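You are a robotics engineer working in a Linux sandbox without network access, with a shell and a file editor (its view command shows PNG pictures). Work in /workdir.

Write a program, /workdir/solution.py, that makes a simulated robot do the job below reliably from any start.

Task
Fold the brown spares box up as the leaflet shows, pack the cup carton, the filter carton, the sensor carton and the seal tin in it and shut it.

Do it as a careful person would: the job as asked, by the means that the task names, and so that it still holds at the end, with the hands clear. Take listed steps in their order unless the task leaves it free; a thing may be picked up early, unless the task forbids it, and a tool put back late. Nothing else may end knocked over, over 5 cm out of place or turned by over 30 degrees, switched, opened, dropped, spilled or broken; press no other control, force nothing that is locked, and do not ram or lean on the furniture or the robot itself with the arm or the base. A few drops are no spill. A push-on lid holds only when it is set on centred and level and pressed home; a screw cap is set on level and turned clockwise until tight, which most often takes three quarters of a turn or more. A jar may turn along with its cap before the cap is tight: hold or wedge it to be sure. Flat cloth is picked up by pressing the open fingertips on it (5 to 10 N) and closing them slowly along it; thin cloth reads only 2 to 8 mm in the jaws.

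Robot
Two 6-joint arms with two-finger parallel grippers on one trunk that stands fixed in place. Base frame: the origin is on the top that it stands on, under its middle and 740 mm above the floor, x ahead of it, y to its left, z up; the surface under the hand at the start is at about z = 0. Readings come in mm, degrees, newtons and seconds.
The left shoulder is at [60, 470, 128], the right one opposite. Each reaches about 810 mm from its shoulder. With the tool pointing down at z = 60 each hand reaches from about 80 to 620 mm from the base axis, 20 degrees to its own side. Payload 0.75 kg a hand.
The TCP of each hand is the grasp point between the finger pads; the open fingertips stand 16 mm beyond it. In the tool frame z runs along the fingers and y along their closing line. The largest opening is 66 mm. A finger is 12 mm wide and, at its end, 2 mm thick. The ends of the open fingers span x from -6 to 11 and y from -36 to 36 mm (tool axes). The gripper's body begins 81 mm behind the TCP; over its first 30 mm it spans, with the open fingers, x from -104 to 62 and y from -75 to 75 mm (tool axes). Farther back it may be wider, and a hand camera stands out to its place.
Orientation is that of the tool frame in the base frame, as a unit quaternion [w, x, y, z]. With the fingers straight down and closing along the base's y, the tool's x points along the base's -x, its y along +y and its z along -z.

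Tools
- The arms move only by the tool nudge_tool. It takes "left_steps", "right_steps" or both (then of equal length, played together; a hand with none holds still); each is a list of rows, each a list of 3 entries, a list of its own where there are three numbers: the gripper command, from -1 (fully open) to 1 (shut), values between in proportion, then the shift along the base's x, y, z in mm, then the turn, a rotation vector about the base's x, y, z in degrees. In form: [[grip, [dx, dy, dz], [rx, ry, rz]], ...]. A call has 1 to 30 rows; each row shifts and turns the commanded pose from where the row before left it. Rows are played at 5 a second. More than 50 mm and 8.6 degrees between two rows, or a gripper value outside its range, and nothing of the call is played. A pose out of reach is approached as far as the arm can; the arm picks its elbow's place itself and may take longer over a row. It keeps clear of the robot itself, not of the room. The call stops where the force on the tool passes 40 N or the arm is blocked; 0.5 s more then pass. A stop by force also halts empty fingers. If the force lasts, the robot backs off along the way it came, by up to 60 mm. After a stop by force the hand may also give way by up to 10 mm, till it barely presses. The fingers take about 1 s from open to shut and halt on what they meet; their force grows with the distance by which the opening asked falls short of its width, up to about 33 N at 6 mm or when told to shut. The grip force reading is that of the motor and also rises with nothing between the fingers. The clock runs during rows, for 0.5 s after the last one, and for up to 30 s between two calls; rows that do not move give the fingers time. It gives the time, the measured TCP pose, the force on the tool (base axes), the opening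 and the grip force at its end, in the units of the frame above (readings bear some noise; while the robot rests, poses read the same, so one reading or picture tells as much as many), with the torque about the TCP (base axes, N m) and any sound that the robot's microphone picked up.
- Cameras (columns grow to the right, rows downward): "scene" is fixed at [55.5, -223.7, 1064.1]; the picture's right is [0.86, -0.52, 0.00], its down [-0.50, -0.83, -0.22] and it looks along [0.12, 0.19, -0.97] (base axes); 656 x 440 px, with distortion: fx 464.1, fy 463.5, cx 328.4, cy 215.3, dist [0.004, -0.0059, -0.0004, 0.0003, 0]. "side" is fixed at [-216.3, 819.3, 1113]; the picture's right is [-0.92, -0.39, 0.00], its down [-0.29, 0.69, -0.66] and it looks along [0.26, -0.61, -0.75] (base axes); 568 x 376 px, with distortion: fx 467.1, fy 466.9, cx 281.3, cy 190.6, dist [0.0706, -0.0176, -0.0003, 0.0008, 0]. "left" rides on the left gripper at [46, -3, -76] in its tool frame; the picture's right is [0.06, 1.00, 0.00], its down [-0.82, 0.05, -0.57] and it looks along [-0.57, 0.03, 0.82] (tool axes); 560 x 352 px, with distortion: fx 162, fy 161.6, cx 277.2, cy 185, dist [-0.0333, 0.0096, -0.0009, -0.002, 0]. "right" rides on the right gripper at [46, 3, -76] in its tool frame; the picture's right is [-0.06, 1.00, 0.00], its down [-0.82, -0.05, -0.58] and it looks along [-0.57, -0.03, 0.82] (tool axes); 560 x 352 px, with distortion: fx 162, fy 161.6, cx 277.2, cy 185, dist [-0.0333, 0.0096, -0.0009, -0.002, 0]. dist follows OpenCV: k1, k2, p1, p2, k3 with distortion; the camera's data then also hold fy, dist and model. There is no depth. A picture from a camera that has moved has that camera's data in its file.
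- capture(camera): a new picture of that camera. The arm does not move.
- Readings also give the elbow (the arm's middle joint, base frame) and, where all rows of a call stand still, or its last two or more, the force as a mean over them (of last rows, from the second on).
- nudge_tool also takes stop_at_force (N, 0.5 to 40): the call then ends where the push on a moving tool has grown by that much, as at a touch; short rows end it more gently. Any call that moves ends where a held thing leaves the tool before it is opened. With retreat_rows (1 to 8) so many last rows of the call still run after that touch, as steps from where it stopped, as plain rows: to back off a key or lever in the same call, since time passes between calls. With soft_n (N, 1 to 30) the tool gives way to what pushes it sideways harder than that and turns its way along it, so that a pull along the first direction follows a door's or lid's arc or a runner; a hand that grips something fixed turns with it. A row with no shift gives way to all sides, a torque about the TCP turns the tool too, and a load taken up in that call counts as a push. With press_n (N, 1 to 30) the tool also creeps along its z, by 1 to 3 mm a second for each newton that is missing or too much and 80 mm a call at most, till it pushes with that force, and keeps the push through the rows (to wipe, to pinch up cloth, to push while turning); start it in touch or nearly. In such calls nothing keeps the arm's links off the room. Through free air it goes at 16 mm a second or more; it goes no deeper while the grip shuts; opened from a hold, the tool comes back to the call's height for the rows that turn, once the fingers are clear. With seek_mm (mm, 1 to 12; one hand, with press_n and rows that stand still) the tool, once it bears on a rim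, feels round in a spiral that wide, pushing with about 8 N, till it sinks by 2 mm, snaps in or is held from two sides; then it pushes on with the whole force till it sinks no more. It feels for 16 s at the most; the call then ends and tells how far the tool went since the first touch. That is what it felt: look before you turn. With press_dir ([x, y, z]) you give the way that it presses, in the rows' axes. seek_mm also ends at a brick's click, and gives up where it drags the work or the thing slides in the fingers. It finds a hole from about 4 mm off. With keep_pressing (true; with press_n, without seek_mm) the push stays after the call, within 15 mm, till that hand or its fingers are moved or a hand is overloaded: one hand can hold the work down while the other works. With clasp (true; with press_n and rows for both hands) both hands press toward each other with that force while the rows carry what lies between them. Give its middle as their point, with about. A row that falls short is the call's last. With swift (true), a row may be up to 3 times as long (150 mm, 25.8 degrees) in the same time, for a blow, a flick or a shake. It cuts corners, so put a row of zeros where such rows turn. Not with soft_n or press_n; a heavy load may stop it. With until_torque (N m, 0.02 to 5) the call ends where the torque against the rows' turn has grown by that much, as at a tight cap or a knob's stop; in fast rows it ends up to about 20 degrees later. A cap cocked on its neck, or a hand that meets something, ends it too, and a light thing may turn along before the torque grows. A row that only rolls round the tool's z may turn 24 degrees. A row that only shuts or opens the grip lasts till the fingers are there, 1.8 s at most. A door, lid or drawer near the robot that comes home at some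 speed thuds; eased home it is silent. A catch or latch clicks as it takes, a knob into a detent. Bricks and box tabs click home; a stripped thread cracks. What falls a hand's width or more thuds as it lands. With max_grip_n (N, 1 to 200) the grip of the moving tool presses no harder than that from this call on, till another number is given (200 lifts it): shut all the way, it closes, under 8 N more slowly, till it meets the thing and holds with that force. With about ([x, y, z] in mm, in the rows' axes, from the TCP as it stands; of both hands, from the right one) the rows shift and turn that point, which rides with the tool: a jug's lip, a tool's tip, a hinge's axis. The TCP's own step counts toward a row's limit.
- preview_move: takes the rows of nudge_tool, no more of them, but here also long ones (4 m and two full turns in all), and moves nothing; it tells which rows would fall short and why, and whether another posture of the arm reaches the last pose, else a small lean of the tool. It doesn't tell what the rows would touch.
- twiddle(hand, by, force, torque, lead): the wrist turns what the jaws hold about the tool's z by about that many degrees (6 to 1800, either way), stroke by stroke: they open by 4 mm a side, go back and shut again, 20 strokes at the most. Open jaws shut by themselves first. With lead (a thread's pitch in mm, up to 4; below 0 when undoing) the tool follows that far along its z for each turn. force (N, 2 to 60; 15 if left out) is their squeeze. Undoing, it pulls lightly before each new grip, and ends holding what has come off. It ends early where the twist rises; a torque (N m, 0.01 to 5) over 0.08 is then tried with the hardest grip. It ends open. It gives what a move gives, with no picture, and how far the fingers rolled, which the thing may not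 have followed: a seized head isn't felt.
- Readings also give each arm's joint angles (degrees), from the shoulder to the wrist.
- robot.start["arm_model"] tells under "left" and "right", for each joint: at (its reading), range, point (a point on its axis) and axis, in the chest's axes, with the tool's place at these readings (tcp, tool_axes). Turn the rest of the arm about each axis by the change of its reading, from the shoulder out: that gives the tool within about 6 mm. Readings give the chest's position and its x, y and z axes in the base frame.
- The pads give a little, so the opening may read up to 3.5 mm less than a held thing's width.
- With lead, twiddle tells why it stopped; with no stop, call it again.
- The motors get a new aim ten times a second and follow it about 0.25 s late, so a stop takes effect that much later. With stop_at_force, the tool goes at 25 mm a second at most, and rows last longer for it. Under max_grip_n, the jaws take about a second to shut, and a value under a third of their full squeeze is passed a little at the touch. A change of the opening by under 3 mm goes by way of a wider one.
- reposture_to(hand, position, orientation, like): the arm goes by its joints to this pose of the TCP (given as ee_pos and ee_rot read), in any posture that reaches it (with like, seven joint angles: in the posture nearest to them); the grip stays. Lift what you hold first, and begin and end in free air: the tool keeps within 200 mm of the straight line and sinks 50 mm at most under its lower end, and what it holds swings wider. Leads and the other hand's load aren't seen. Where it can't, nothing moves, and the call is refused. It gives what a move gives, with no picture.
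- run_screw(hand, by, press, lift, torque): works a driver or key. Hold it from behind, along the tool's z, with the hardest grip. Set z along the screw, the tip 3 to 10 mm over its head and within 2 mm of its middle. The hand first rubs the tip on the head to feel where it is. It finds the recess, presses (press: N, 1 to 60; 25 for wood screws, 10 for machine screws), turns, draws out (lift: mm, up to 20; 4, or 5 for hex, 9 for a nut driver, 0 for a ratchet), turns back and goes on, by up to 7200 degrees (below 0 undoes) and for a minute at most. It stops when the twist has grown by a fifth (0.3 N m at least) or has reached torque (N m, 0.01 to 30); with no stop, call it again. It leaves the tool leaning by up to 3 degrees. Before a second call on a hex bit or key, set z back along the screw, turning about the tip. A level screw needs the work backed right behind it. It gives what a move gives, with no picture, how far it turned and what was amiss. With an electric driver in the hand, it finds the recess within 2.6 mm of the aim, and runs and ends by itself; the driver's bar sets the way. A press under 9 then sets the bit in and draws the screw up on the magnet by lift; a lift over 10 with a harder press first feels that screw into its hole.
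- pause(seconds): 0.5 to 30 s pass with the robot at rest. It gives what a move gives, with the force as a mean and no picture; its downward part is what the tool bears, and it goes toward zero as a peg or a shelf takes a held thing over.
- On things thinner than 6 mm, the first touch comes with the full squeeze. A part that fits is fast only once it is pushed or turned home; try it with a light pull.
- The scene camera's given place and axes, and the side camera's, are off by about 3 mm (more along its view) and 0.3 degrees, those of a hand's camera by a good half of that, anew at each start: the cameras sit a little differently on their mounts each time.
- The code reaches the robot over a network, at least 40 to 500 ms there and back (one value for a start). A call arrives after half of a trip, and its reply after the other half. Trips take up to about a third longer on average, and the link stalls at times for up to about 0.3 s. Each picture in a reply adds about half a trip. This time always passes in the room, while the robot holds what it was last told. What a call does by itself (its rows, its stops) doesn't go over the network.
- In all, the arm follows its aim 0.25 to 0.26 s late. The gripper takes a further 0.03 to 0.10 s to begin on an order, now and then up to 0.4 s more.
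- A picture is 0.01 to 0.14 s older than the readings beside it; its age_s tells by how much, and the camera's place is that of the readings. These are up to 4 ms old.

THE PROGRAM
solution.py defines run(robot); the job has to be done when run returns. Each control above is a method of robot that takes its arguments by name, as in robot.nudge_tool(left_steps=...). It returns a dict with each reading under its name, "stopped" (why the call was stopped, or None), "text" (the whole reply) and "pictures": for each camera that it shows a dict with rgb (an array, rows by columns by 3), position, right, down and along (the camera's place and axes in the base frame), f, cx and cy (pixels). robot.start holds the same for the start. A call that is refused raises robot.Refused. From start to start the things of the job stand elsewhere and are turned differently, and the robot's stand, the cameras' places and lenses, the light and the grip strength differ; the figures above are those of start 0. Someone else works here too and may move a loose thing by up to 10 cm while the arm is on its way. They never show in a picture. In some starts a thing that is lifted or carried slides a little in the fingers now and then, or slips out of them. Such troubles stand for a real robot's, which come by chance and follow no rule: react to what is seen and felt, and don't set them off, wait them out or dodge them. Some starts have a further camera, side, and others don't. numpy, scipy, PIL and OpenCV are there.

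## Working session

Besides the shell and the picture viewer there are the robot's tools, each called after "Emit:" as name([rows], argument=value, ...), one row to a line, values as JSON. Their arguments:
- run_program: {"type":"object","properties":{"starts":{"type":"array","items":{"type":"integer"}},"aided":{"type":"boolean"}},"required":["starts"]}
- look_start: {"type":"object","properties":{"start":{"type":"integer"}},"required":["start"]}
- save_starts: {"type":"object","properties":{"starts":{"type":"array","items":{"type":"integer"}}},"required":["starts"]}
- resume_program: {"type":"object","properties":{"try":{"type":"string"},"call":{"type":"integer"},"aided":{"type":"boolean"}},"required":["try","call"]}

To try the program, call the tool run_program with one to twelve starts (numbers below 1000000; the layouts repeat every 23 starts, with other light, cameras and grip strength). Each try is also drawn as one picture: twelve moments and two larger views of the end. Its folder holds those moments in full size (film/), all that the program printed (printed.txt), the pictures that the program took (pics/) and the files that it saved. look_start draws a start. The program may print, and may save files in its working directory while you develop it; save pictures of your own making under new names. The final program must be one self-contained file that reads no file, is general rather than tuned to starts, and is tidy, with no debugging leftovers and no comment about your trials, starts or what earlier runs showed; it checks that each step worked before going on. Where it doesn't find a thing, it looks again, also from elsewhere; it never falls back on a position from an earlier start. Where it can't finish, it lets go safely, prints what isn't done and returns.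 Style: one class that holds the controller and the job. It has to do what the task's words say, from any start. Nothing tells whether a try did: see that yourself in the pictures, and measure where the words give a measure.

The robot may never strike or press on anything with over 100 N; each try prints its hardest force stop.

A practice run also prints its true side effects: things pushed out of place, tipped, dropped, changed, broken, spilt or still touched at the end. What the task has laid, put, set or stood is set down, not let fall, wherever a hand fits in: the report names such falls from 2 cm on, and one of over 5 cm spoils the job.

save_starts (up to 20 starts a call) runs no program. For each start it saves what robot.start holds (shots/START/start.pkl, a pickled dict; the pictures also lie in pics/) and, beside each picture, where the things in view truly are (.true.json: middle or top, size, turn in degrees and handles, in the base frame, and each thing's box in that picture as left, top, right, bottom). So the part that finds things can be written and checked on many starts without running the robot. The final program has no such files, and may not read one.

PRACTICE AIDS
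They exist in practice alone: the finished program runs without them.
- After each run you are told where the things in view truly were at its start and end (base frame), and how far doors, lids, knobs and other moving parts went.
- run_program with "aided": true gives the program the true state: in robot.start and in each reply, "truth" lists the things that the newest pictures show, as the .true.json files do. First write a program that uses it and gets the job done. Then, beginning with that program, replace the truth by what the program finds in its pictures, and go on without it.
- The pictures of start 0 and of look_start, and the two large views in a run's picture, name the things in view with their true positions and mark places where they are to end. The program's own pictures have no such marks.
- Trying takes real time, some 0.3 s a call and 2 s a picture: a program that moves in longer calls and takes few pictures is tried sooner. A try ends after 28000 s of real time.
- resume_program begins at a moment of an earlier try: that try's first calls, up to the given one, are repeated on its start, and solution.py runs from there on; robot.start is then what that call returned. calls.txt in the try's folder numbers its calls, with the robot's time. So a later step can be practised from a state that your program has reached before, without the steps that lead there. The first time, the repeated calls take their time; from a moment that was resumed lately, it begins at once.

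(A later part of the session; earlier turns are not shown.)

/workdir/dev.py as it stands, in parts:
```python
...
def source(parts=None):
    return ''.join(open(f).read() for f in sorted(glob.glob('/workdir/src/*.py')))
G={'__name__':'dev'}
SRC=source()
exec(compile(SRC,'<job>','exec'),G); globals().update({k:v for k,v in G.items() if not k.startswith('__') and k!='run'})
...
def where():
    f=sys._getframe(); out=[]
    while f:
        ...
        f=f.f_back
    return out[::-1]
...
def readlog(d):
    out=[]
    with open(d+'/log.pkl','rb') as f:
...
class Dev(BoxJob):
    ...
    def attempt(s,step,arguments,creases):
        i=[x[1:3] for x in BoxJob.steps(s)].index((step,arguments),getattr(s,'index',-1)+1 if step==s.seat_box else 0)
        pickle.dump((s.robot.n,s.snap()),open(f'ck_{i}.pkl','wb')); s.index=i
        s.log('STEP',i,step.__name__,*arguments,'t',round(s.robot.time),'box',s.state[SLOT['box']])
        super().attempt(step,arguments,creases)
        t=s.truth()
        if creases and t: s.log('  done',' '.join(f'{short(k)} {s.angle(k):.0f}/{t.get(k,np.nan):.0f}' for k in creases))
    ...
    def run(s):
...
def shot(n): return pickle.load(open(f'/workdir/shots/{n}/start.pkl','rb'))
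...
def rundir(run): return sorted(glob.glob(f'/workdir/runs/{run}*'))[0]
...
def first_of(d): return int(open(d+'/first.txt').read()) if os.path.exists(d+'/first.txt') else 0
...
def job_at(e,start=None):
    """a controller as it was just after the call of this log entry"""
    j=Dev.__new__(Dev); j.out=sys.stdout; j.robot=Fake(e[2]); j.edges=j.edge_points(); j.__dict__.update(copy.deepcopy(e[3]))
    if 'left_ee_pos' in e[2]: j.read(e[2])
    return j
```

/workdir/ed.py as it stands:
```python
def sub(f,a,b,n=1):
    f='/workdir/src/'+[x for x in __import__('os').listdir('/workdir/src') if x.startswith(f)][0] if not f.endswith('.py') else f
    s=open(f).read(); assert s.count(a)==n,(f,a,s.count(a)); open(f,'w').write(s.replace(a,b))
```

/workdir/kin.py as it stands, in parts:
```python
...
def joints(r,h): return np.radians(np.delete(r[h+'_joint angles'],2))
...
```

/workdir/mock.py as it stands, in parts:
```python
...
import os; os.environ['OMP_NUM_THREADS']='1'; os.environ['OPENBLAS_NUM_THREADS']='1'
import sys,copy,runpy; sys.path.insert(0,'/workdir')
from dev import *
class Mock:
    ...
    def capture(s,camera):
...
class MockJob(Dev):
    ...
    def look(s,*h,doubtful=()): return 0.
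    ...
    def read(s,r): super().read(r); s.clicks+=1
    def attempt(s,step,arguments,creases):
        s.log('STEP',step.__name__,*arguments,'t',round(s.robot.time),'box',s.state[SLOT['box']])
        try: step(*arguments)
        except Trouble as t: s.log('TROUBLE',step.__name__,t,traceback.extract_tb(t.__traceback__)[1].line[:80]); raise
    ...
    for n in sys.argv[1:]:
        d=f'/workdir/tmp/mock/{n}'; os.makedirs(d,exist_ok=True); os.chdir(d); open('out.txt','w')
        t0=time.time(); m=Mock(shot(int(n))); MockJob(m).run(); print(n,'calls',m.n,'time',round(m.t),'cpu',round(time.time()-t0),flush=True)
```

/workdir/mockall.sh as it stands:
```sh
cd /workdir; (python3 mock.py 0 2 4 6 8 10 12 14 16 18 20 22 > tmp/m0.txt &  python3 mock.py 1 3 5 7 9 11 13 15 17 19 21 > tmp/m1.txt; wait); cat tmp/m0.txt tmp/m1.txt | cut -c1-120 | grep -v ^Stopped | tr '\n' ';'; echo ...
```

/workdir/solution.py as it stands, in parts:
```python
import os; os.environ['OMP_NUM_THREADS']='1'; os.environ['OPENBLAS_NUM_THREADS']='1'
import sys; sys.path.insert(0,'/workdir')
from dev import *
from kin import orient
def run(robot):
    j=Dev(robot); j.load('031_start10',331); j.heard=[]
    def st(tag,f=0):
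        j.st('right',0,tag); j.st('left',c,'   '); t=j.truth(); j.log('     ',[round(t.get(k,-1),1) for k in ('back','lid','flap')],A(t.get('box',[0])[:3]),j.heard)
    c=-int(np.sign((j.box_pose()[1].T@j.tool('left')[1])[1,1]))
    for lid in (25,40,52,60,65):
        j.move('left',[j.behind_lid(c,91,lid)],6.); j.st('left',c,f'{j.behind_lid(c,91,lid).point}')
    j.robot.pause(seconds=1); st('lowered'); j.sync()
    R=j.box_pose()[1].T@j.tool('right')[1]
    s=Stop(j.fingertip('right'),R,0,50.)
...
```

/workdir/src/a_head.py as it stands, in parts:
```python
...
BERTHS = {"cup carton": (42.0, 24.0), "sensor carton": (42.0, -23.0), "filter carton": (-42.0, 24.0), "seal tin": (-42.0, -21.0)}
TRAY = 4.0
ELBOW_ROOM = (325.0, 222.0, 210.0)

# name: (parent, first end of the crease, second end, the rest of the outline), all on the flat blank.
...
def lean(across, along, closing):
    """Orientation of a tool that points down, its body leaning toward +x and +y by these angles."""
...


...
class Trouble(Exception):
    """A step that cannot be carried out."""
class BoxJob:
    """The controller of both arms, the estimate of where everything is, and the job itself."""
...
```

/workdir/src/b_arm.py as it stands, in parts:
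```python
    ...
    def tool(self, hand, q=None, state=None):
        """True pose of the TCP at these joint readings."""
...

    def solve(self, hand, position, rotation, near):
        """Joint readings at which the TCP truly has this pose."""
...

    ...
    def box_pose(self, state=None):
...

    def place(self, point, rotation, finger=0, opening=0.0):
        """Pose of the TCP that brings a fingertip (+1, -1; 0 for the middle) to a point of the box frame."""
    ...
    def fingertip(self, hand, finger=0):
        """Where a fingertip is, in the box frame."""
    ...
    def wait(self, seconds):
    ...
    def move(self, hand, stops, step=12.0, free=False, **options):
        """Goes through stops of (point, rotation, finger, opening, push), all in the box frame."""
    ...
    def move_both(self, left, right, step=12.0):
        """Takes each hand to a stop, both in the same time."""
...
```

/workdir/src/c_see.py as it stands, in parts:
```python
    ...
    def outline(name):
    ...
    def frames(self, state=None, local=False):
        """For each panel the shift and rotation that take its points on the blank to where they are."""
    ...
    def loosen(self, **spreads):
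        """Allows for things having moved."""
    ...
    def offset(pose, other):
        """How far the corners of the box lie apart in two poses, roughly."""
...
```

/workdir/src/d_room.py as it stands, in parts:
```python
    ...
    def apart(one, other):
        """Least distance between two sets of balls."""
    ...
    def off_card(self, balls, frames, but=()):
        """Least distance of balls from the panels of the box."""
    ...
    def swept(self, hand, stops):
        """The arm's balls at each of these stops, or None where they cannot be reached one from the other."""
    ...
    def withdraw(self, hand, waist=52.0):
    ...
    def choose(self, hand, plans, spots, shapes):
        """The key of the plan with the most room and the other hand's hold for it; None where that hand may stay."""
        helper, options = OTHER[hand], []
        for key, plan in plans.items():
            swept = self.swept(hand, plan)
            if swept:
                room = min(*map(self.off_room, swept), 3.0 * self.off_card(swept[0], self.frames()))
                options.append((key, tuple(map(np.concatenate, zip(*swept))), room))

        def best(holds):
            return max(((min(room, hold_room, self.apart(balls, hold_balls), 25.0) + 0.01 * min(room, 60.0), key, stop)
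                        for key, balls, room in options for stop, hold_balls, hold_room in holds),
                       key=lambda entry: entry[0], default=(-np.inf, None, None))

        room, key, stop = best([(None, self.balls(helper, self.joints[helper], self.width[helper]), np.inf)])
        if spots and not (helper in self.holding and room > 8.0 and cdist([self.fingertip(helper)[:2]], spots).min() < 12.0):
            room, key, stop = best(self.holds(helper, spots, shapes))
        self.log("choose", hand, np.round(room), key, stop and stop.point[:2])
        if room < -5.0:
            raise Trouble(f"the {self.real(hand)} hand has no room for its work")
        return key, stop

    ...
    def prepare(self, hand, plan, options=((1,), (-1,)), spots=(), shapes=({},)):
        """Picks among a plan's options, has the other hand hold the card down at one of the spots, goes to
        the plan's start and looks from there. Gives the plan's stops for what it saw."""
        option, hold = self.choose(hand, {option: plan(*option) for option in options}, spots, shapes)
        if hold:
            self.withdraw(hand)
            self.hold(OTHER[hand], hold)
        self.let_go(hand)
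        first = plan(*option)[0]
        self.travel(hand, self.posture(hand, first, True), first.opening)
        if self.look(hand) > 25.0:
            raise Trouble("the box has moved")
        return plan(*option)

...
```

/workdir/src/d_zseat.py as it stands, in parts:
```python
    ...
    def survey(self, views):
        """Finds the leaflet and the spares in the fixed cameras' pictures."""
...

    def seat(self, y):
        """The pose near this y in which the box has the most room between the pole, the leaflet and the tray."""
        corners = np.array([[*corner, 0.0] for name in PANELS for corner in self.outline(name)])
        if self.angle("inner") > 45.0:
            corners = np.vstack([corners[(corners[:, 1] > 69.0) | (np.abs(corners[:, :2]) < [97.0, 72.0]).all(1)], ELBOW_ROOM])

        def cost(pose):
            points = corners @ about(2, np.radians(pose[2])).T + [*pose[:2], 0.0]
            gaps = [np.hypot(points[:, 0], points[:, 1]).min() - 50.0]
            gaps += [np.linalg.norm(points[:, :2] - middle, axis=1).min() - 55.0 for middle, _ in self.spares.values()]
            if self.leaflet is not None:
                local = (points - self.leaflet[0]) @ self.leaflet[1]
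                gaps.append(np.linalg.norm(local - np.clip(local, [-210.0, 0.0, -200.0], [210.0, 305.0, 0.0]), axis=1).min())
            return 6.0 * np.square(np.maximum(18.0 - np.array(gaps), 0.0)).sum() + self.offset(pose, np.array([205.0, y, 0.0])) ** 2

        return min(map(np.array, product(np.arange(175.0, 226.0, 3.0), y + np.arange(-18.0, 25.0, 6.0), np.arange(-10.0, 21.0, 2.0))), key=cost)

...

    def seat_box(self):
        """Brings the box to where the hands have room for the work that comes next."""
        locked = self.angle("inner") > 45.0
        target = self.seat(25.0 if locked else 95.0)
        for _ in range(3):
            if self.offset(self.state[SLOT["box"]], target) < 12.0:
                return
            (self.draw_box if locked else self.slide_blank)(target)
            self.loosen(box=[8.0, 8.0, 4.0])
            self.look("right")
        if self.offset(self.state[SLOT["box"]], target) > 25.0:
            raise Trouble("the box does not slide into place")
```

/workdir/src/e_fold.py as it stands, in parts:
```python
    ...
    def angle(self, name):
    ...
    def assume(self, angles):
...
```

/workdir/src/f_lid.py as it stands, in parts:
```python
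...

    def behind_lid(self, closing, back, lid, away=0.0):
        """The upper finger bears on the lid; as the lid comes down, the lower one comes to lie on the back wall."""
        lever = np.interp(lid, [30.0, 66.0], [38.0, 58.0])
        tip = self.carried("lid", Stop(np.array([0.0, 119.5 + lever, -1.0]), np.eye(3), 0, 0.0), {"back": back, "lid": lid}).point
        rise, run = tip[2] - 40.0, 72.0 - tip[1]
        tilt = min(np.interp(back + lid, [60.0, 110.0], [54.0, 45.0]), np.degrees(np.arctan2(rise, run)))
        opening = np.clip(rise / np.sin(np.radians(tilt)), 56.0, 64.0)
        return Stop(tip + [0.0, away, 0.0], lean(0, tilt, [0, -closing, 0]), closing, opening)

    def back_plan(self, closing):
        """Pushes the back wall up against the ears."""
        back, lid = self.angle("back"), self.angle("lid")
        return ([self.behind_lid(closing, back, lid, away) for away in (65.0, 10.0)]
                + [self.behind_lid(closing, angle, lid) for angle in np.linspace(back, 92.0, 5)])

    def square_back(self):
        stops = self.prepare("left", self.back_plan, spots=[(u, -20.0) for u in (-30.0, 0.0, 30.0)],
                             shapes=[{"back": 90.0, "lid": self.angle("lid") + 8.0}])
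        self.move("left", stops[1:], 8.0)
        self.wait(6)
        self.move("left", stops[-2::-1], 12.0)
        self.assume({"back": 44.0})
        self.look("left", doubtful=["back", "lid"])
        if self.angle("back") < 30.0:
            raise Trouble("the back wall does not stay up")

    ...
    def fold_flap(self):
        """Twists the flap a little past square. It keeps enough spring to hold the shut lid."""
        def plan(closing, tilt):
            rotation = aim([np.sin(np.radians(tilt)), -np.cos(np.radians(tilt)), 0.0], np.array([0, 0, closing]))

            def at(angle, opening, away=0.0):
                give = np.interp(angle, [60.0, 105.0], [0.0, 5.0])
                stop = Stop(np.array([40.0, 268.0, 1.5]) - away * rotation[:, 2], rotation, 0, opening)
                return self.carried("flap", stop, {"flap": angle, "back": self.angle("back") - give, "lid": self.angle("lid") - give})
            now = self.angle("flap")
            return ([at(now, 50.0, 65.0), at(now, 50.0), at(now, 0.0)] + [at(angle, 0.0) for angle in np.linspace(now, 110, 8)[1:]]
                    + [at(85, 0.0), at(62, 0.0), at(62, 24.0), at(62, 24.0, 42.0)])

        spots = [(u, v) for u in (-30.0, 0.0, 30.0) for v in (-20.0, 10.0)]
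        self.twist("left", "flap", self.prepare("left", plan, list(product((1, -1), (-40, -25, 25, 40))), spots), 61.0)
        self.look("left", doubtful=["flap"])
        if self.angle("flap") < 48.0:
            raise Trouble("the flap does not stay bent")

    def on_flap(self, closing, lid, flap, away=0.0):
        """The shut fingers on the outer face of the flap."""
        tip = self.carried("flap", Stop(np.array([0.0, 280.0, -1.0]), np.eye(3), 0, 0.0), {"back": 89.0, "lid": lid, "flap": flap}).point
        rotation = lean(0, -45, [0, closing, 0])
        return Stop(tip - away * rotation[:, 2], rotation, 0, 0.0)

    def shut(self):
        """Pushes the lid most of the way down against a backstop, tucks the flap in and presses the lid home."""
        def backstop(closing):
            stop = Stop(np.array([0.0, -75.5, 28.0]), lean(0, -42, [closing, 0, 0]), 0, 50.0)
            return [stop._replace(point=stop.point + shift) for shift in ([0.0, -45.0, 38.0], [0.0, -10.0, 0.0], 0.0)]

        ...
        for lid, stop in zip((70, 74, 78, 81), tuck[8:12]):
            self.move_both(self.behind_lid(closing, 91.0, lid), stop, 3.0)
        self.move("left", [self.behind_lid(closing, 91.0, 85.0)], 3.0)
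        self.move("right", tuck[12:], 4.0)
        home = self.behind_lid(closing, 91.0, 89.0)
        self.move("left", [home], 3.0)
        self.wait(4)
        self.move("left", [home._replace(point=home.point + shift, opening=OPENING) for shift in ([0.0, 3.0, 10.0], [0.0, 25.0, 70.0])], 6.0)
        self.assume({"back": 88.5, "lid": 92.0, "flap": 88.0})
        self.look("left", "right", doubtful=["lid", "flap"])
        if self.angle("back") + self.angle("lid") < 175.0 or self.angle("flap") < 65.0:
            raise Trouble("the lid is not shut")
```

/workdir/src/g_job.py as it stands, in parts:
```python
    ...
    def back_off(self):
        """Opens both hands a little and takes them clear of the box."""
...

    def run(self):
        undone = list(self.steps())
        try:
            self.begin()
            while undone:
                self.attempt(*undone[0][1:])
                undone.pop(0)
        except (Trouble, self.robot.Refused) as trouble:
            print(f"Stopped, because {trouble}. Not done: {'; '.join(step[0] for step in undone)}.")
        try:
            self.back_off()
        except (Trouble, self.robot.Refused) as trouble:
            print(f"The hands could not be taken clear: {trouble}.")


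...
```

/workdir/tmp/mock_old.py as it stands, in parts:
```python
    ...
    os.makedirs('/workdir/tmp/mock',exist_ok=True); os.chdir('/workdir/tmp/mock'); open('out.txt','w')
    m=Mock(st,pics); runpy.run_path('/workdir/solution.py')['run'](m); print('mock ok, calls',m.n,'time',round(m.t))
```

```bash
cd /workdir; cat > tmp/t3.py <<'EOF'
import sys; sys.path.insert(0,'/workdir')
from mock import *
os.chdir('/workdir/tmp')
rec=[]
class J(MockJob):
    def log(s,*a): pass
    def play(s,*a,**k): return BoxJob.play(s,*a,**k)
    def seat(s,y): return A([200.,y if y>50 else 15.,0.])
    def find_leaflet(s,v): pass
    def prepare(s,hand,plan,options=((1,),(-1,)),spots=(),shapes=({},)):
        rec.append((where()[0][0]+':'+plan.__name__,hand,plan,options,spots,shapes,s.state.copy())); return super().prepare(hand,plan,options,spots,shapes)
j=J(Mock(shot(8))); j.run()
j.spares={}
k=[r[0] for r in rec].index('raise_back:plan')
for name,hand,plan,options,spots,shapes,state in rec[k:]:
    print(name,hand)
    for yaw in (-16,-8,0,8,16):
        line=f'{yaw:4d} '
        for y in (-5,15,35):
            for x in (160,180,200,220):
                j.state=state.copy(); j.assume({'box':[x,y,yaw]}); ok=[]
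                for o in options:
                    w=j.swept(hand,plan(*o))
                    if w and min(map(j.off_room,w))>5: ok.append(o[0])
                line+=('+' if 1 in ok else '.')+('-' if -1 in ok else '.')+' '
            line+='| '
        print(line)
EOF
python3 tmp/t3.py > tmp/o3.txt; python3 - <<'EOF'
L=open('/workdir/tmp/o3.txt').read().splitlines()
print([l for l in L if l.startswith('Stop')]); L=[l for l in L if not l.startswith('Stop')]
B=[L[i:i+6] for i in range(0,len(L),6)]
for i in range(0,len(B),3):
    for r in range(6): print(''.join(b[r].ljust(52) for b in B[i:i+3]))
EOF
```

```text
[]
raise_back:plan left                                raise_back:plan right                               square_back:back_plan left                          
 -16 .- .- .- .- | .- .- .- .- | .- .- .- .- |       -16 .. .. .. +- | .. .. .. +- | .. .. .. +- |       -16 +- +- +- +- | +- +- +- +- | +- +- +- +- |      
  -8 .- .- .- .- | .- .- .- .- | .- .- .- .- |        -8 +- +- +- +- | +- +- +- +- | +- +- +- +- |        -8 +- +- +- +- | +- +- +- +- | +- +- +- +- |      
   0 .- .- .- .- | .- .- .- .- | .- .- .- .- |         0 +- +- +- +- | +- +- +- +- | +- +- +- +- |         0 .- .- +- +- | +- +- +- +- | +- +- +- +- |      
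   8 .- .- .- .- | .- .- .- .- | .- .- .- .- |         8 +- +- +- +- | +- +- +- +- | +- +- +- +- |         8 .. .. .. .- | .. .. .. .- | .. .. .- +- |      
  16 .. .. .. .. | .. .. .. .. | .. .. .. .- |        16 +- +- +- +- | +- +- +- +- | +- +- +- +- |        16 .. .. .. .. | .. .. .. .. | .. .. .. .. |      
fold_wing:twisting left                             fold_wing:pressing left                             fold_wing:twisting left                             
 -16 .- .- .- .- | .- .- .- .- | .- .- .- .- |       -16 .- +- +- +- | .- .- .- .- | .- .- .- .- |       -16 +. +. +- +- | +. +- +- +- | +. +- +- +- |      
  -8 .- .- .- .- | .- .- .- .- | .- .- .- .- |        -8 +- +- +- +- | .- .- .- .- | .- .- .- .- |        -8 +. +. +. +. | +. +. +. +. | +. +. +. +. |      
   0 .- .- .- .- | .- .- .- .- | .- .- .- .- |         0 +- +- +- +- | +- +- +- +- | .- .- .- .- |         0 +. +. +. +. | +. +. +. +. | +. +. +. +. |      
   8 .- .- .- .- | .- .- .- .- | .- .- .- .- |         8 +- +- +- +- | +- +- +- +- | +- +- +- +- |         8 .. .. .. .. | +. .. .. +. | +. +. +. +. |      
  16 .- .- .- .- | .- .- .- .- | .- .- .- .- |        16 +- +- +- +- | +- +- +- +- | +- +- +- +- |        16 .. .. .. .. | .. .. .. .. | .. .. .. .. |      
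fold_wing:pressing left                             fold_flap:plan left                                 shut:backstop right                                 
 -16 .. .. .. .. | .. .. .. .. | .. .. .. .. |       -16 +- +- +- +- | +- +- +- +- | +- +- +- +- |       -16 .. .. .. .. | .. .. .. .. | .. .. .. .. |      
  -8 +- +- +. +. | +- +. .. .. | +. .. .. .. |        -8 +- +- +- +- | +- +- +- +- | +- +- +- +- |        -8 .. .. .. .. | .. .. .. .. | .. .. .. .. |      
   0 +- +- +- +- | +- +- +- +- | +- +- +- +- |         0 .- +- +- +- | +- +- +- +- | +- +- +- +- |         0 +- +- +- +- | .. +- +- +- | .. +- +- +- |      
   8 +- +- +- +- | +- +- +- +- | +- +- +- +- |         8 .. .- +- +- | .- +- +- +- | +- +- +- +- |         8 +- +- +- +- | +- +- +- +- | +- +- +- +- |      
  16 +- +- +- +- | +- +- +- +- | +- +- +- +- |        16 .. .. .. .. | .. .. .. +- | .. +- +- +- |        16 +- +- +- +- | +- +- +- +- | +- +- +- +- |      
shut:lowering left                                  shut:tucking right                                  
 -16 .- .- .- .- | .- .- .- .- | .- .- .- .- |       -16 .. .. .. .. | .. .. .. .. | .. .. .. .. |      
  -8 .- .- .- .- | .- .- .- .- | .- .- .- .- |        -8 .. .. .. .. | .. .. .. .. | .. .. .. .. |      
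   0 .- .- .- .- | .- .- .- .- | .- .- .- .- |         0 +. +. +. +. | +. +. +. +. | .. +. +. +. |      
   8 .. .. .. .. | .. .. .. .- | .. .. .. .- |         8 +. +. +. +. | +. +. +. +. | +. +. +. +. |      
  16 .. .. .. .. | .. .. .. .. | .. .. .. .. |        16 +. +. +. +. | +. +. +. +. | +. +. +. +. |      
```

```bash
cd /workdir; python3 - <<'EOF'
s=open('tmp/t3.py').read()
s=s[:s.index('for name,hand,plan')]+'''
for name,hand,plan,options,spots,shapes,state in rec[k:]:
    if 'raise_back:plan right'==name+' '+hand or 'flap' in name: continue
    print(name,hand)
    for o in options:
      if len(options)==2 or o[1] in (28,33):
        line=''
        for yaw in (-10,0,10):
            j.state=state.copy(); j.assume({'box':[190,20,yaw]}); q=UPRIGHT; Q=[]
            for st in plan(*o): q=j.solve(hand,*j.place(*st[:4]),q); Q.append(np.degrees(q))
            Q=A(Q); line+=' | '+' '.join(f'{a:.0f}:{b:.0f}' for a,b in zip(Q.min(0)[1:],Q.max(0)[1:])).ljust(42)
        print(str(o).ljust(8),line)
'''
open('tmp/t4.py','w').write(s)
EOF
python3 tmp/t4.py
```

```text
raise_back:plan left
(1,)      | -16:28 56:139 -5:63 60:105 -164:163        | -26:26 59:154 -4:68 52:105 -149:172        | -45:24 62:166 -2:72 42:104 -166:154       
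(-1,)     | -15:29 54:138 -5:63 60:106 -42:57          | -25:26 58:152 -4:68 53:105 -40:67          | -43:24 61:165 -2:72 43:104 -30:77         
square_back:back_plan left
(1,)      | -1:3 135:151 74:91 34:55 125:161           | -9:-3 140:164 84:113 22:47 121:164         | -20:-6 143:174 -78:-30 -33:-8 -74:-21     
(-1,)     | -0:4 134:150 73:90 34:55 -55:-19           | -8:-3 140:163 83:111 23:48 -59:-16         | -19:-6 143:173 100:146 10:35 -73:-19      
fold_wing:twisting left
(1, 28)   | -7:23 79:119 -11:37 43:99 -174:174         | -10:13 92:123 -19:40 46:90 -172:178        | -12:4 99:125 -25:44 52:82 -176:175        
(-1, 28)  | -6:25 77:119 -12:37 43:99 -80:8            | -9:14 91:123 -20:40 46:90 -60:10           | -11:5 98:124 -25:44 52:82 -42:13          
fold_wing:pressing left
(1, 33)   | 14:19 98:111 42:61 79:90 -172:-147         | 3:10 111:124 46:67 71:82 -169:-148         | -9:1 123:137 50:74 62:74 -166:-147        
(-1, 33)  | 15:20 96:110 42:61 79:89 8:32              | 4:11 110:124 45:67 71:82 11:31             | -7:2 122:137 50:74 62:74 14:32            
fold_wing:twisting left
(1, 28)   | -39:-4 112:149 -48:26 43:77 -48:-5         | -25:-7 109:141 -50:28 54:77 -30:7          | -13:-4 105:130 -48:28 61:79 -20:22        
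(-1, 28)  | -40:-5 113:148 -47:26 42:77 129:175        | -27:-8 110:141 -50:28 54:77 -178:178       | -14:-5 106:131 -48:28 61:79 -175:179      
fold_wing:pressing left
(1, 33)   | -57:-28 151:165 -129:10 -10:34 -165:-18    | -43:-19 145:161 -100:-61 33:52 -54:-30     | -25:-10 136:151 -86:-56 50:65 -38:-20     
(-1, 33)  | -56:-28 151:164 -4:134 -33:12 -98:29       | -44:-20 145:160 -99:-60 32:51 123:149      | -26:-11 136:151 -86:-56 49:64 140:159     
shut:backstop right
(1,)      | -6:7 134:141 57:117 6:8 56:115             | -4:9 131:137 68:88 17:21 72:90             | 1:12 127:131 64:75 28:34 72:81            
(-1,)     | -6:7 133:139 50:107 6:9 -113:-57           | -4:8 130:136 65:84 17:22 -104:-86          | 1:11 126:130 62:73 28:34 -105:-96         
shut:lowering left
(1,)      | -1:6 122:151 41:90 30:55 -174:166          | -11:3 125:163 34:111 19:46 -159:169        | -22:2 127:172 -164:-32 -30:-7 -72:68      
(-1,)     | -1:6 121:149 41:89 31:55 -52:19            | -10:4 125:162 35:109 20:47 -55:37          | -21:2 127:171 18:144 8:32 -70:65          
shut:tucking right
(1,)      | -12:7 126:133 29:94 6:16 -10:55            | -9:9 124:130 51:81 18:27 -9:20             | -4:11 120:125 55:73 29:39 -11:5           
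(-1,)     | -12:7 127:134 -129:68 -8:15 -163:33        | -9:8 125:131 -129:-98 -26:-17 -9:21        | -5:11 121:126 -125:-106 -38:-28 -12:5     
```

```bash
cd /workdir; python3 - <<'EOF'
from ed import sub
sub('d_room','''        for key, plan in plans.items():
            swept = self.swept(hand, plan)
            if swept:
                room = min(*map(self.off_room, swept), 3.0 * self.off_card(swept[0], self.frames()))
                options.append((key, tuple(map(np.concatenate, zip(*swept))), room))

        def best(holds):
            return max(((min(room, hold_room, self.apart(balls, hold_balls), 25.0) + 0.01 * min(room, 60.0), key, stop)
                        for key, balls, room in options for stop, hold_balls, hold_room in holds),
''','''        for key, plan in plans.items():
            swept = self.swept(hand, plan)
            if swept:
                room = min(*map(self.off_room, swept), 3.0 * self.off_card(swept[0], self.frames()))
                options.append((key, tuple(map(np.concatenate, zip(*swept))), room))

        def best(holds):
            return max(((min(room, hold_room, self.apart(balls, hold_balls), 20.0) - 0.2 * rank, key, stop)
                        for rank, (key, balls, room) in enumerate(options) for stop, hold_balls, hold_room in holds),
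''')
sub('d_room','''        """The key of the plan with the most room and the other hand's hold for it; None where that hand may stay."""''',
'''        """The key of the first plan with ample room, else of that with the most, and the other hand's hold for it if it needs a new one."""''')
sub('d_zseat','''    def seat(self, y):
        """The pose near this y in which the box has the most room between the pole, the leaflet and the tray."""
        corners = np.array([[*corner, 0.0] for name in PANELS for corner in self.outline(name)])
        if self.angle("inner") > 45.0:
            corners = np.vstack([corners[(corners[:, 1] > 69.0) | (np.abs(corners[:, :2]) < [97.0, 72.0]).all(1)], ELBOW_ROOM])
''','''    def seat(self, stage):
        """The pose near the best one for a stage of the work that leaves room to the pole, the leaflet and the tray."""
        best, yaws, sweep = SEATS[stage]
        corners = np.array([[*corner, 0.0] for name in PANELS for corner in self.outline(name)])
        if stage != "flat":
            corners = np.vstack([corners[(corners[:, 1] > 69.0) | (np.abs(corners[:, :2]) < [97.0, 72.0]).all(1)], *sweep])
''')
sub('d_zseat','self.offset(pose, np.array([205.0, y, 0.0])) ** 2','self.offset(pose, np.array([*best, 0.0])) ** 2')
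sub('d_zseat','np.arange(175.0, 226.0, 3.0), y + np.arange(-18.0, 25.0, 6.0), np.arange(-10.0, 21.0, 2.0)','np.arange(175.0, 221.0, 5.0), best[1] + np.arange(-15.0, 21.0, 5.0), yaws')
sub('d_zseat','''    def seat_box(self):
        """Brings the box to where the hands have room for the work that comes next."""
        locked = self.angle("inner") > 45.0
        target = self.seat(25.0 if locked else 95.0)
        for _ in range(3):
            if self.offset(self.state[SLOT["box"]], target) < 12.0:
                return
            (self.draw_box if locked else self.slide_blank)(target)
''','''    def seat_box(self, stage):
        """Brings the box to where the hands have room for a stage of the work."""
        target = self.seat(stage)
        for tolerance in (16.0, 12.0, 14.0):
            if self.offset(self.state[SLOT["box"]], target) < tolerance:
                return
            (self.draw_box if self.angle("inner") > 45.0 else self.slide_blank)(target)
''')
sub('a_head','ELBOW_ROOM = (325.0, 222.0, 210.0)\n','''
# stage of the work: (best place of the box, the yaws that it may have, points of the box frame that a hand sweeps over)
SEATS = {"flat": ((205.0, 95.0), range(-10, 11, 2), []), "lid": ((190.0, 20.0), range(0, 3, 2), []),
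         "far wing": ((190.0, 20.0), range(0, 25, 2), [(325.0, 222.0, 210.0)])}
''')
sub('f_lid','''    def behind_lid(self, closing, back, lid, away=0.0):''','''    def behind_lid(self, closing, across, back, lid, away=0.0):''')
sub('f_lid','lean(0, tilt, [0, -closing, 0]), closing, opening)','lean(across, tilt, [0, -closing, 0]), closing, opening)')
sub('f_lid','''    def back_plan(self, closing):''','''    def back_plan(self, closing, across):''')
sub('f_lid','self.behind_lid(closing, back, lid, away) for','self.behind_lid(closing, across, back, lid, away) for')
sub('f_lid','self.behind_lid(closing, angle, lid) for','self.behind_lid(closing, across, angle, lid) for')
sub('f_lid','''self.prepare("left", self.back_plan, spots=[(u, -20.0) for u in (-30.0, 0.0, 30.0)],
                             shapes=[{"back": 90.0, "lid": self.angle("lid") + 8.0}])''','''self.prepare("left", self.back_plan, LEANS, [(u, -20.0) for u in (-30.0, 0.0, 30.0)],
                             [{"back": 90.0, "lid": self.angle("lid") + 8.0}])''')
sub('a_head','TRAY = 4.0\n','TRAY = 4.0\nLEANS = [(closing, across) for across in (0, 8, 16) for closing in (-1, 1)]\n')
sub('f_lid','def on_flap(self, closing, lid','def on_flap(self, closing, across, lid')
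sub('f_lid','rotation = lean(0, -45, [0, closing, 0])','rotation = lean(across, -45, [0, closing, 0])')
s=open('src/f_lid.py').read(); i=s.index('        def backstop(closing)')
s=s[:i]+'''        def backstop(*hand):
            stop = Stop(np.array([0.0, -75.5, 28.0]), lean(hand[1], -42, [hand[0], 0, 0]), 0, 50.0)
            return [stop._replace(point=stop.point + shift) for shift in ([0.0, -45.0, 38.0], [0.0, -10.0, 0.0], 0.0)]

        def lowering(*hand):
            return self.back_plan(*hand) + [self.behind_lid(*hand, 91.0, lid) for lid in (25, 40, 52, 60, 65, 70, 74, 78, 81, 85, 89)
                                            if lid > min(self.angle("lid"), 64.0)]

        def tucking(*hand):
            lid, flap = self.angle("back") + self.angle("lid") - 90.0, self.angle("flap")
            return ([self.on_flap(*hand, lid, flap, away) for away in (45.0, 5.0)]
                    + [self.on_flap(*hand, lid, angle) for angle in np.linspace(flap + 5.0, 123.0, 6)]
                    + [self.on_flap(*hand, angle, 123.0) for angle in (69, 73, 77, 79)]
                    + [self.on_flap(*hand, 79, 123.0, away) for away in (14.0, 45.0)])

        self.withdraw("left")
        brace = self.prepare("right", backstop, LEANS)
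        self.move("right", brace[1:], 8.0, True)
        stops = self.prepare("left", lowering, LEANS)
        self.move("left", stops[1:-6], 7.0)
        self.assume({"back": 90.5, "lid": 65.5, "back ear+": 90.0, "back ear-": 90.0})
        self.move("right", brace[1::-1], 12.0, True)
        tuck = self.prepare("right", tucking, LEANS)
        self.move("right", tuck[1:2], 8.0, True)
        self.move("right", tuck[2:8], 3.0)
        for left, right in zip(stops[-6:-2], tuck[8:12]):
            self.move_both(left, right, 3.0)
        self.move("left", stops[-2:-1], 3.0)
        self.move("right", tuck[12:], 4.0)
        self.move("left", stops[-1:], 3.0)
        self.wait(4)
        self.move("left", [stops[-1]._replace(point=stops[-1].point + shift, opening=OPENING) for shift in ([0.0, 3.0, 10.0], [0.0, 25.0, 70.0])], 6.0)
'''+s[s.index('        self.assume({"back": 88.5, "lid": 92.0'):]
s=s.replace('def backstop(*hand)','def backstop(closing, across)').replace('lean(hand[1], -42, [hand[0], 0, 0])','lean(across, -42, [closing, 0, 0])').replace('(*hand','(*option')
open('src/f_lid.py','w').write(s)
s=open('src/g_job.py').read(); i=s.index('    def attempt(')
s=s[:i]+'''    def attempt(self, stage, step, arguments, creases):
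        """Carries out a step. Where it goes wrong, backs off, looks at everything afresh and tries again."""
        for left in (3, 2, 1, 0):
            try:
                if left < 3:
                    self.back_off()
                    self.loosen(box=[10.0, 10.0, 4.0])
                    self.look(doubtful=creases)
                    self.survey([self.capture(name) for name in self.fixed])
                if stage:
                    self.seat_box(stage)
                return step(*arguments)
            except (Trouble, self.robot.Refused) as trouble:
                self.log("TROUBLE", trouble)
                if not left:
                    raise Trouble(str(trouble)) from trouble

    def steps(self):
        """The job in its order: what is to be done, where the box has to be, the method, and the creases that it bends."""
        for hand in HANDS:
            yield "calibrate a hand", None, self.calibrate, (hand,), []
        for sign in "+-":
            yield "fold a side up", "flat", self.fold_side, (sign,), ["side" + sign]
        for end, sign in product(("back", "front"), "+-"):
            yield f"fold a {end} ear in", "flat", self.fold_ear, (end, sign), [f"{end} ear{sign}"]
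        yield "fold and lock the front wall", "flat", self.fold_front, (), ["front", "rim", "inner"]
        yield "raise the back wall", "lid", self.raise_back, (), ["back", "lid", "flap"]
        yield "square the back wall", "lid", self.square_back, (), ["back", "lid"]
        for sign, stage in (("-", "lid"), ("+", "far wing")):
            yield "fold a wing in", stage, self.fold_wing, (sign,), ["back", "lid", "wing" + sign]
        yield "fold the flap", "lid", self.fold_flap, (), ["back", "lid", "flap"]
        for name in SPARES:
            yield f"pack the {name}", "lid", self.pack, (name,), []
        yield "shut the lid", "lid", self.shut, (), ["back", "lid", "flap"]

'''+s[s.index('    def run(self)'):]
open('src/g_job.py','w').write(s)
sub('/workdir/dev.py','''    def attempt(s,step,arguments,creases):
        i=[x[1:3] for x in BoxJob.steps(s)].index((step,arguments),getattr(s,'index',-1)+1 if step==s.seat_box else 0)''','''    def attempt(s,stage,step,arguments,creases):
        i=[x[2:4] for x in BoxJob.steps(s)].index((step,arguments))''')
sub('/workdir/dev.py','super().attempt(step,arguments,creases)','super().attempt(stage,step,arguments,creases)')
sub('/workdir/mock.py','def attempt(s,step,arguments,creases):','def attempt(s,stage,step,arguments,creases):')
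sub('/workdir/mock.py','try: step(*arguments)','try: stage and s.seat_box(stage); step(*arguments)')
EOF
python3 mock.py 10; cut -c1-200 tmp/mock/10/out.txt | tail -n +24
```

```text
10 calls 273 time 775 cpu 32
[109] CLOSE arms 3 room 76 ['right'] [('fold_front', 15), ('lock_front', 4), ('move', 4)]
[117] STEP raise_back t 318 box [215.  87.   1.]
[118] choose right 20.0 (1,) None
[125] choose left 20.0 (-1,) None
[126] choose right 20.0 (1,) None
[128] CARD right {'side+': (0, [-21, 3, -28])} [('raise_back', 15), ('tip_box', 9), ('move', 4)]
[132] CARD right {'side+': (0, [-21, 3, -28])} [('raise_back', 19), ('move', 4)]
[139] STEP square_back t 375 box [190.  20.   0.]
[139] choose left 6.0 (-1, 0) [ 30. -20.]
[142] CARD right {'rim': (0, [-28, -26, -40]), 'inner': (0, [-28, -26, -40])} [('square_back', 1), ('prepare', 6), ('hold', 5)]
[144] CARD left {'lid': (0, [-21, 35, -28]), 'flap': (0, [-72, 25, -132]), 'wing+': (1, [-88, 25, -100])} [('square_back', 3), ('move', 4)]
[146] CARD left {'flap': (0, [-40, -75, -85]), 'lid': (0, [-28, -55, -72])} [('square_back', 5), ('move', 4)]
[147] STEP fold_wing - t 403 box [190.  20.   0.]
[147] choose left 20.0 (1, 28) [-30.   0.]
[148] CARD right {'rim': (0, [-28, -26, -40]), 'inner': (0, [-26, -24, -36])} [('fold_wing', 27), ('prepare', 6), ('hold', 2)]
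[156] CARD left {'flap': (0, [23, 22, -32])} [('fold_wing', 27), ('twist', 5), ('move', 4)]
[159] CARD left {'flap': (2, [5, 75, -75])} [('fold_wing', 27), ('twist', 8), ('move', 4)]
[160] choose left 20.0 (1, 33) None
[166] STEP fold_wing + t 474 box [190.  20.   0.]
[167] choose right 20.0 (1,) None
[175] choose left 16.0 (-1, 28) [-30.   0.]
[182] CARD left {'flap': (0, [23, -22, -32])} [('fold_wing', 27), ('twist', 5), ('move', 4)]
[185] CARD left {'flap': (2, [5, -75, -75])} [('fold_wing', 27), ('twist', 8), ('move', 4)]
[186] choose left 20.0 (1, 33) None
[191] STEP fold_flap t 552 box [180.  20.   6.]
[192] choose right 20.0 (1,) None
[200] choose left 20.0 (1, 40) [-30.  10.]
[206] CARD left {'flap': (1, [-21, 3, -28])} [('fold_flap', 14), ('twist', 3), ('move', 4)]
[207] CARD left {'lid': (0, [-21, 20, -28]), 'wing-': (1, [-72, 25, -100]), 'flap': (0, [-21, -11, -28])} [('fold_flap', 14), ('twist', 5), ('move', 4)]
[209] CARD left {'wing-': (1, [-72, 25, -100])} [('fold_flap', 14), ('twist', 8), ('move', 4)]
[210] STEP pack cup carton t 600 box [190.  20.   0.]
[211] choose right 20.0 (np.float64(-37.0), 0.0) None
[224] STEP pack sensor carton t 638 box [190.  20.   0.]
[225] choose right 20.0 (np.float64(-37.0), 0.0) None
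[235] STEP pack filter carton t 660 box [190.  20.   0.]
[236] choose right 20.0 (np.float64(131.0), 180.0) None
[247] STEP pack seal tin t 688 box [190.  20.   0.]
[248] choose right 20.0 (-180, -270) None
[258] STEP shut t 709 box [190.  20.   0.]
[259] choose right 20.0 (-1, 0) None
[262] choose left 20.0 (-1, 0) None
[264] CARD left {'lid': (0, [-40, 60, -105]), 'flap': (0, [-72, 25, -148]), 'wing+': (0, [-88, 25, -100])} [('shut', 21), ('move', 4)]
[267] choose right 20.0 (1, 0) None
[273] CARD right {'flap': (0, [-21, 3, -28])} [('shut', 28), ('move_both', 6)]
[281] END t 775 
```

```bash
cd /workdir; python3 - <<'EOF'
from dev import *
for run,calls in (('031',(268,276,283,292,305,312,323,331)),('032',(334,341)),('029',(200,207,239,246))):
    d=rundir(run); L=readlog(d); f=first_of(d)
    for c in calls:
        e=L[c-f]; j=job_at(e[:4]); Y=j.box_pose()[1]
        for h in HANDS:
            if h+'_steps' in e[1] or h=='right' and c in (268,305,323):
                R=Y.T@j.tool(h)[1]; print(run,c,h,'tip',j.fingertip(h),'x',R[:,0].round(2).tolist(),'y',R[:,1].round(2).tolist(),'z',R[:,2].round(2).tolist(),'q',np.degrees(j.joints[h]).round())
EOF
```

```text
Traceback (most recent call last):
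  File "<stdin>", line 5, in <module>
  File "/workdir/dev.py", line 131, in job_at
    if 'left_ee_pos' in e[2]: j.read(e[2])
                              ~~~~~~^^^^^^
AttributeError: 'Dev' object has no attribute 'clicks'
```

```bash
cd /workdir; sed -i 's/j.edges=j.edge_points(); j.__dict__/j.edges=j.edge_points(); j.clicks=0; j.__dict__/' dev.py; python3 - <<'EOF'
from dev import *
for run,calls in (('031',(268,276,283,292,305,312,323,331)),('032',(334,341)),('029',(200,207,239,246))):
    d=rundir(run); L=readlog(d); f=first_of(d)
    for c in calls:
        e=L[c-f]; j=job_at(e[:4]); Y=j.box_pose()[1]
        for h in HANDS:
            if h+'_steps' in e[1] or h=='right' and c in (268,305,323):
                R=Y.T@j.tool(h)[1]; print(run,c,h,'tip',j.fingertip(h),'x',R[:,0].round(2).tolist(),'y',R[:,1].round(2).tolist(),'z',R[:,2].round(2).tolist(),'q',np.degrees(j.joints[h]).round())
EOF
```

```text
031 268 left tip [-116.2  159.9  113.3] x [0.88, 0.26, 0.39] y [-0.0, -0.83, 0.56] z [0.47, -0.49, -0.73] q [118. -19. 141. -49.  58. -24.]
031 268 right tip [-29.8  25.8   5. ] x [-0.18, -0.95, -0.25] y [-0.98, 0.18, 0.01] z [0.03, 0.25, -0.97] q [82. 31. 87. -4. 48.  3.]
031 276 left tip [-73.5 146.  120.9] x [-0.68, 0.73, 0.09] y [0.63, 0.64, -0.44] z [-0.38, -0.25, -0.89] q [ 62.  -9. 123.  32.  68.   4.]
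031 283 left tip [-83.5 145.6 113.7] x [0.55, -0.22, 0.8] y [-0.75, -0.54, 0.37] z [0.35, -0.81, -0.47] q [ 106.  -26.  161. -101.   37.  -29.]
031 292 left tip [-71.3 152.5 107.2] x [0.84, 0.23, 0.49] y [-0.1, -0.82, 0.56] z [0.54, -0.52, -0.67] q [109. -19. 146. -60.  51. -26.]
031 305 left tip [ 38.9 194.6 151. ] x [0.77, 0.42, 0.48] y [0.0, -0.76, 0.65] z [0.64, -0.5, -0.59] q [ 81. -34. 150. -63.  40. -40.]
031 305 right tip [-30.    3.7   4.6] x [-0.57, 0.8, 0.21] y [0.82, 0.58, 0.01] z [-0.12, 0.18, -0.98] q [ 77.  30.  89.   6.  53. 128.]
031 312 left tip [ 38.6 190.  130.1] x [0.77, -0.57, 0.3] y [-0.01, -0.48, -0.88] z [0.64, 0.67, -0.37] q [  86.   21.  105.  -42.  109. -112.]
031 323 left tip [ -1.7 216.   41. ] x [-1.0, -0.01, 0.01] y [-0.02, 0.61, -0.8] z [0.0, -0.8, -0.61] q [ 27. -13. 163.  94.  47. -53.]
031 323 right tip [  1.1 -75.9  34.9] x [0.01, -0.74, -0.67] y [-1.0, 0.0, -0.01] z [0.01, 0.67, -0.74] q [ 69.   6. 133.  79.  14. -98.]
031 331 left tip [ 1.  87.1 61.8] x [-1.0, -0.01, 0.01] y [-0.02, 0.71, -0.7] z [-0.0, -0.7, -0.72] q [ 59.  -4. 139.  81.  24. -12.]
032 334 left tip [ 2.3 55.2 56.6] x [-1.0, -0.01, 0.01] y [-0.02, 0.73, -0.68] z [-0.0, -0.68, -0.73] q [ 62.   1. 133.  76.  21.  -4.]
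029 200 left tip [ 46.5 252.   85.7] x [-1.0, 0.0, 0.01] y [-0.0, 0.57, -0.82] z [-0.01, -0.82, -0.57] q [  3. -15. 153.  70.  64. -43.]
029 207 left tip [ 49.6  37.8 190. ] x [-1.0, 0.01, 0.0] y [0.01, 0.99, 0.17] z [-0.0, 0.17, -0.99] q [ 67.  24.  62.  -1. 106.  64.]
029 239 left tip [104.1 150.4 106.1] x [-0.97, 0.15, 0.21] y [0.01, 0.85, -0.53] z [-0.26, -0.51, -0.82] q [ 33.   4. 113.  41.  66.   7.]
029 246 left tip [ 87.6 143.7 110.8] x [0.34, 0.91, -0.25] y [0.94, -0.3, 0.18] z [0.09, -0.3, -0.95] q [ 51.  -5. 117.  11.  52. -65.]
```

```bash
cd /workdir; python3 - <<'EOF'
from ed import sub
sub('f_lid','list(product((1, -1), (-40, -25, 25, 40)))','list(product((1, -1), (40, 25, -25, -40)))')
sub('/workdir/dev.py','SRC=source()',"SRC=globals().get('FROZEN') or source()")
EOF
cat > mk.py <<'EOF'
"""python3 mk.py ['body of run(robot)' | - ] : dev solution with the sources frozen in"""
import sys,glob
src=''.join(open(f).read() for f in sorted(glob.glob('/workdir/src/*.py')))
body=sys.argv[1] if len(sys.argv)>1 else 'Dev(robot).run()'
tail=sys.stdin.read() if body=='-' else 'def run(robot):\n    '+body+'\n'
open('/workdir/solution.py','w').write("import os; os.environ['OMP_NUM_THREADS']='1'; os.environ['OPENBLAS_NUM_THREADS']='1'\nFROZEN="+repr(src)+'\n'+open('/workdir/dev.py').read()+'\n'+tail)
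compile(open('/workdir/solution.py').read(),'s','exec')
EOF
python3 mk.py; (bash mockall.sh > tmp/mockall.txt 2>&1 &)
```

```text
(no output)
```

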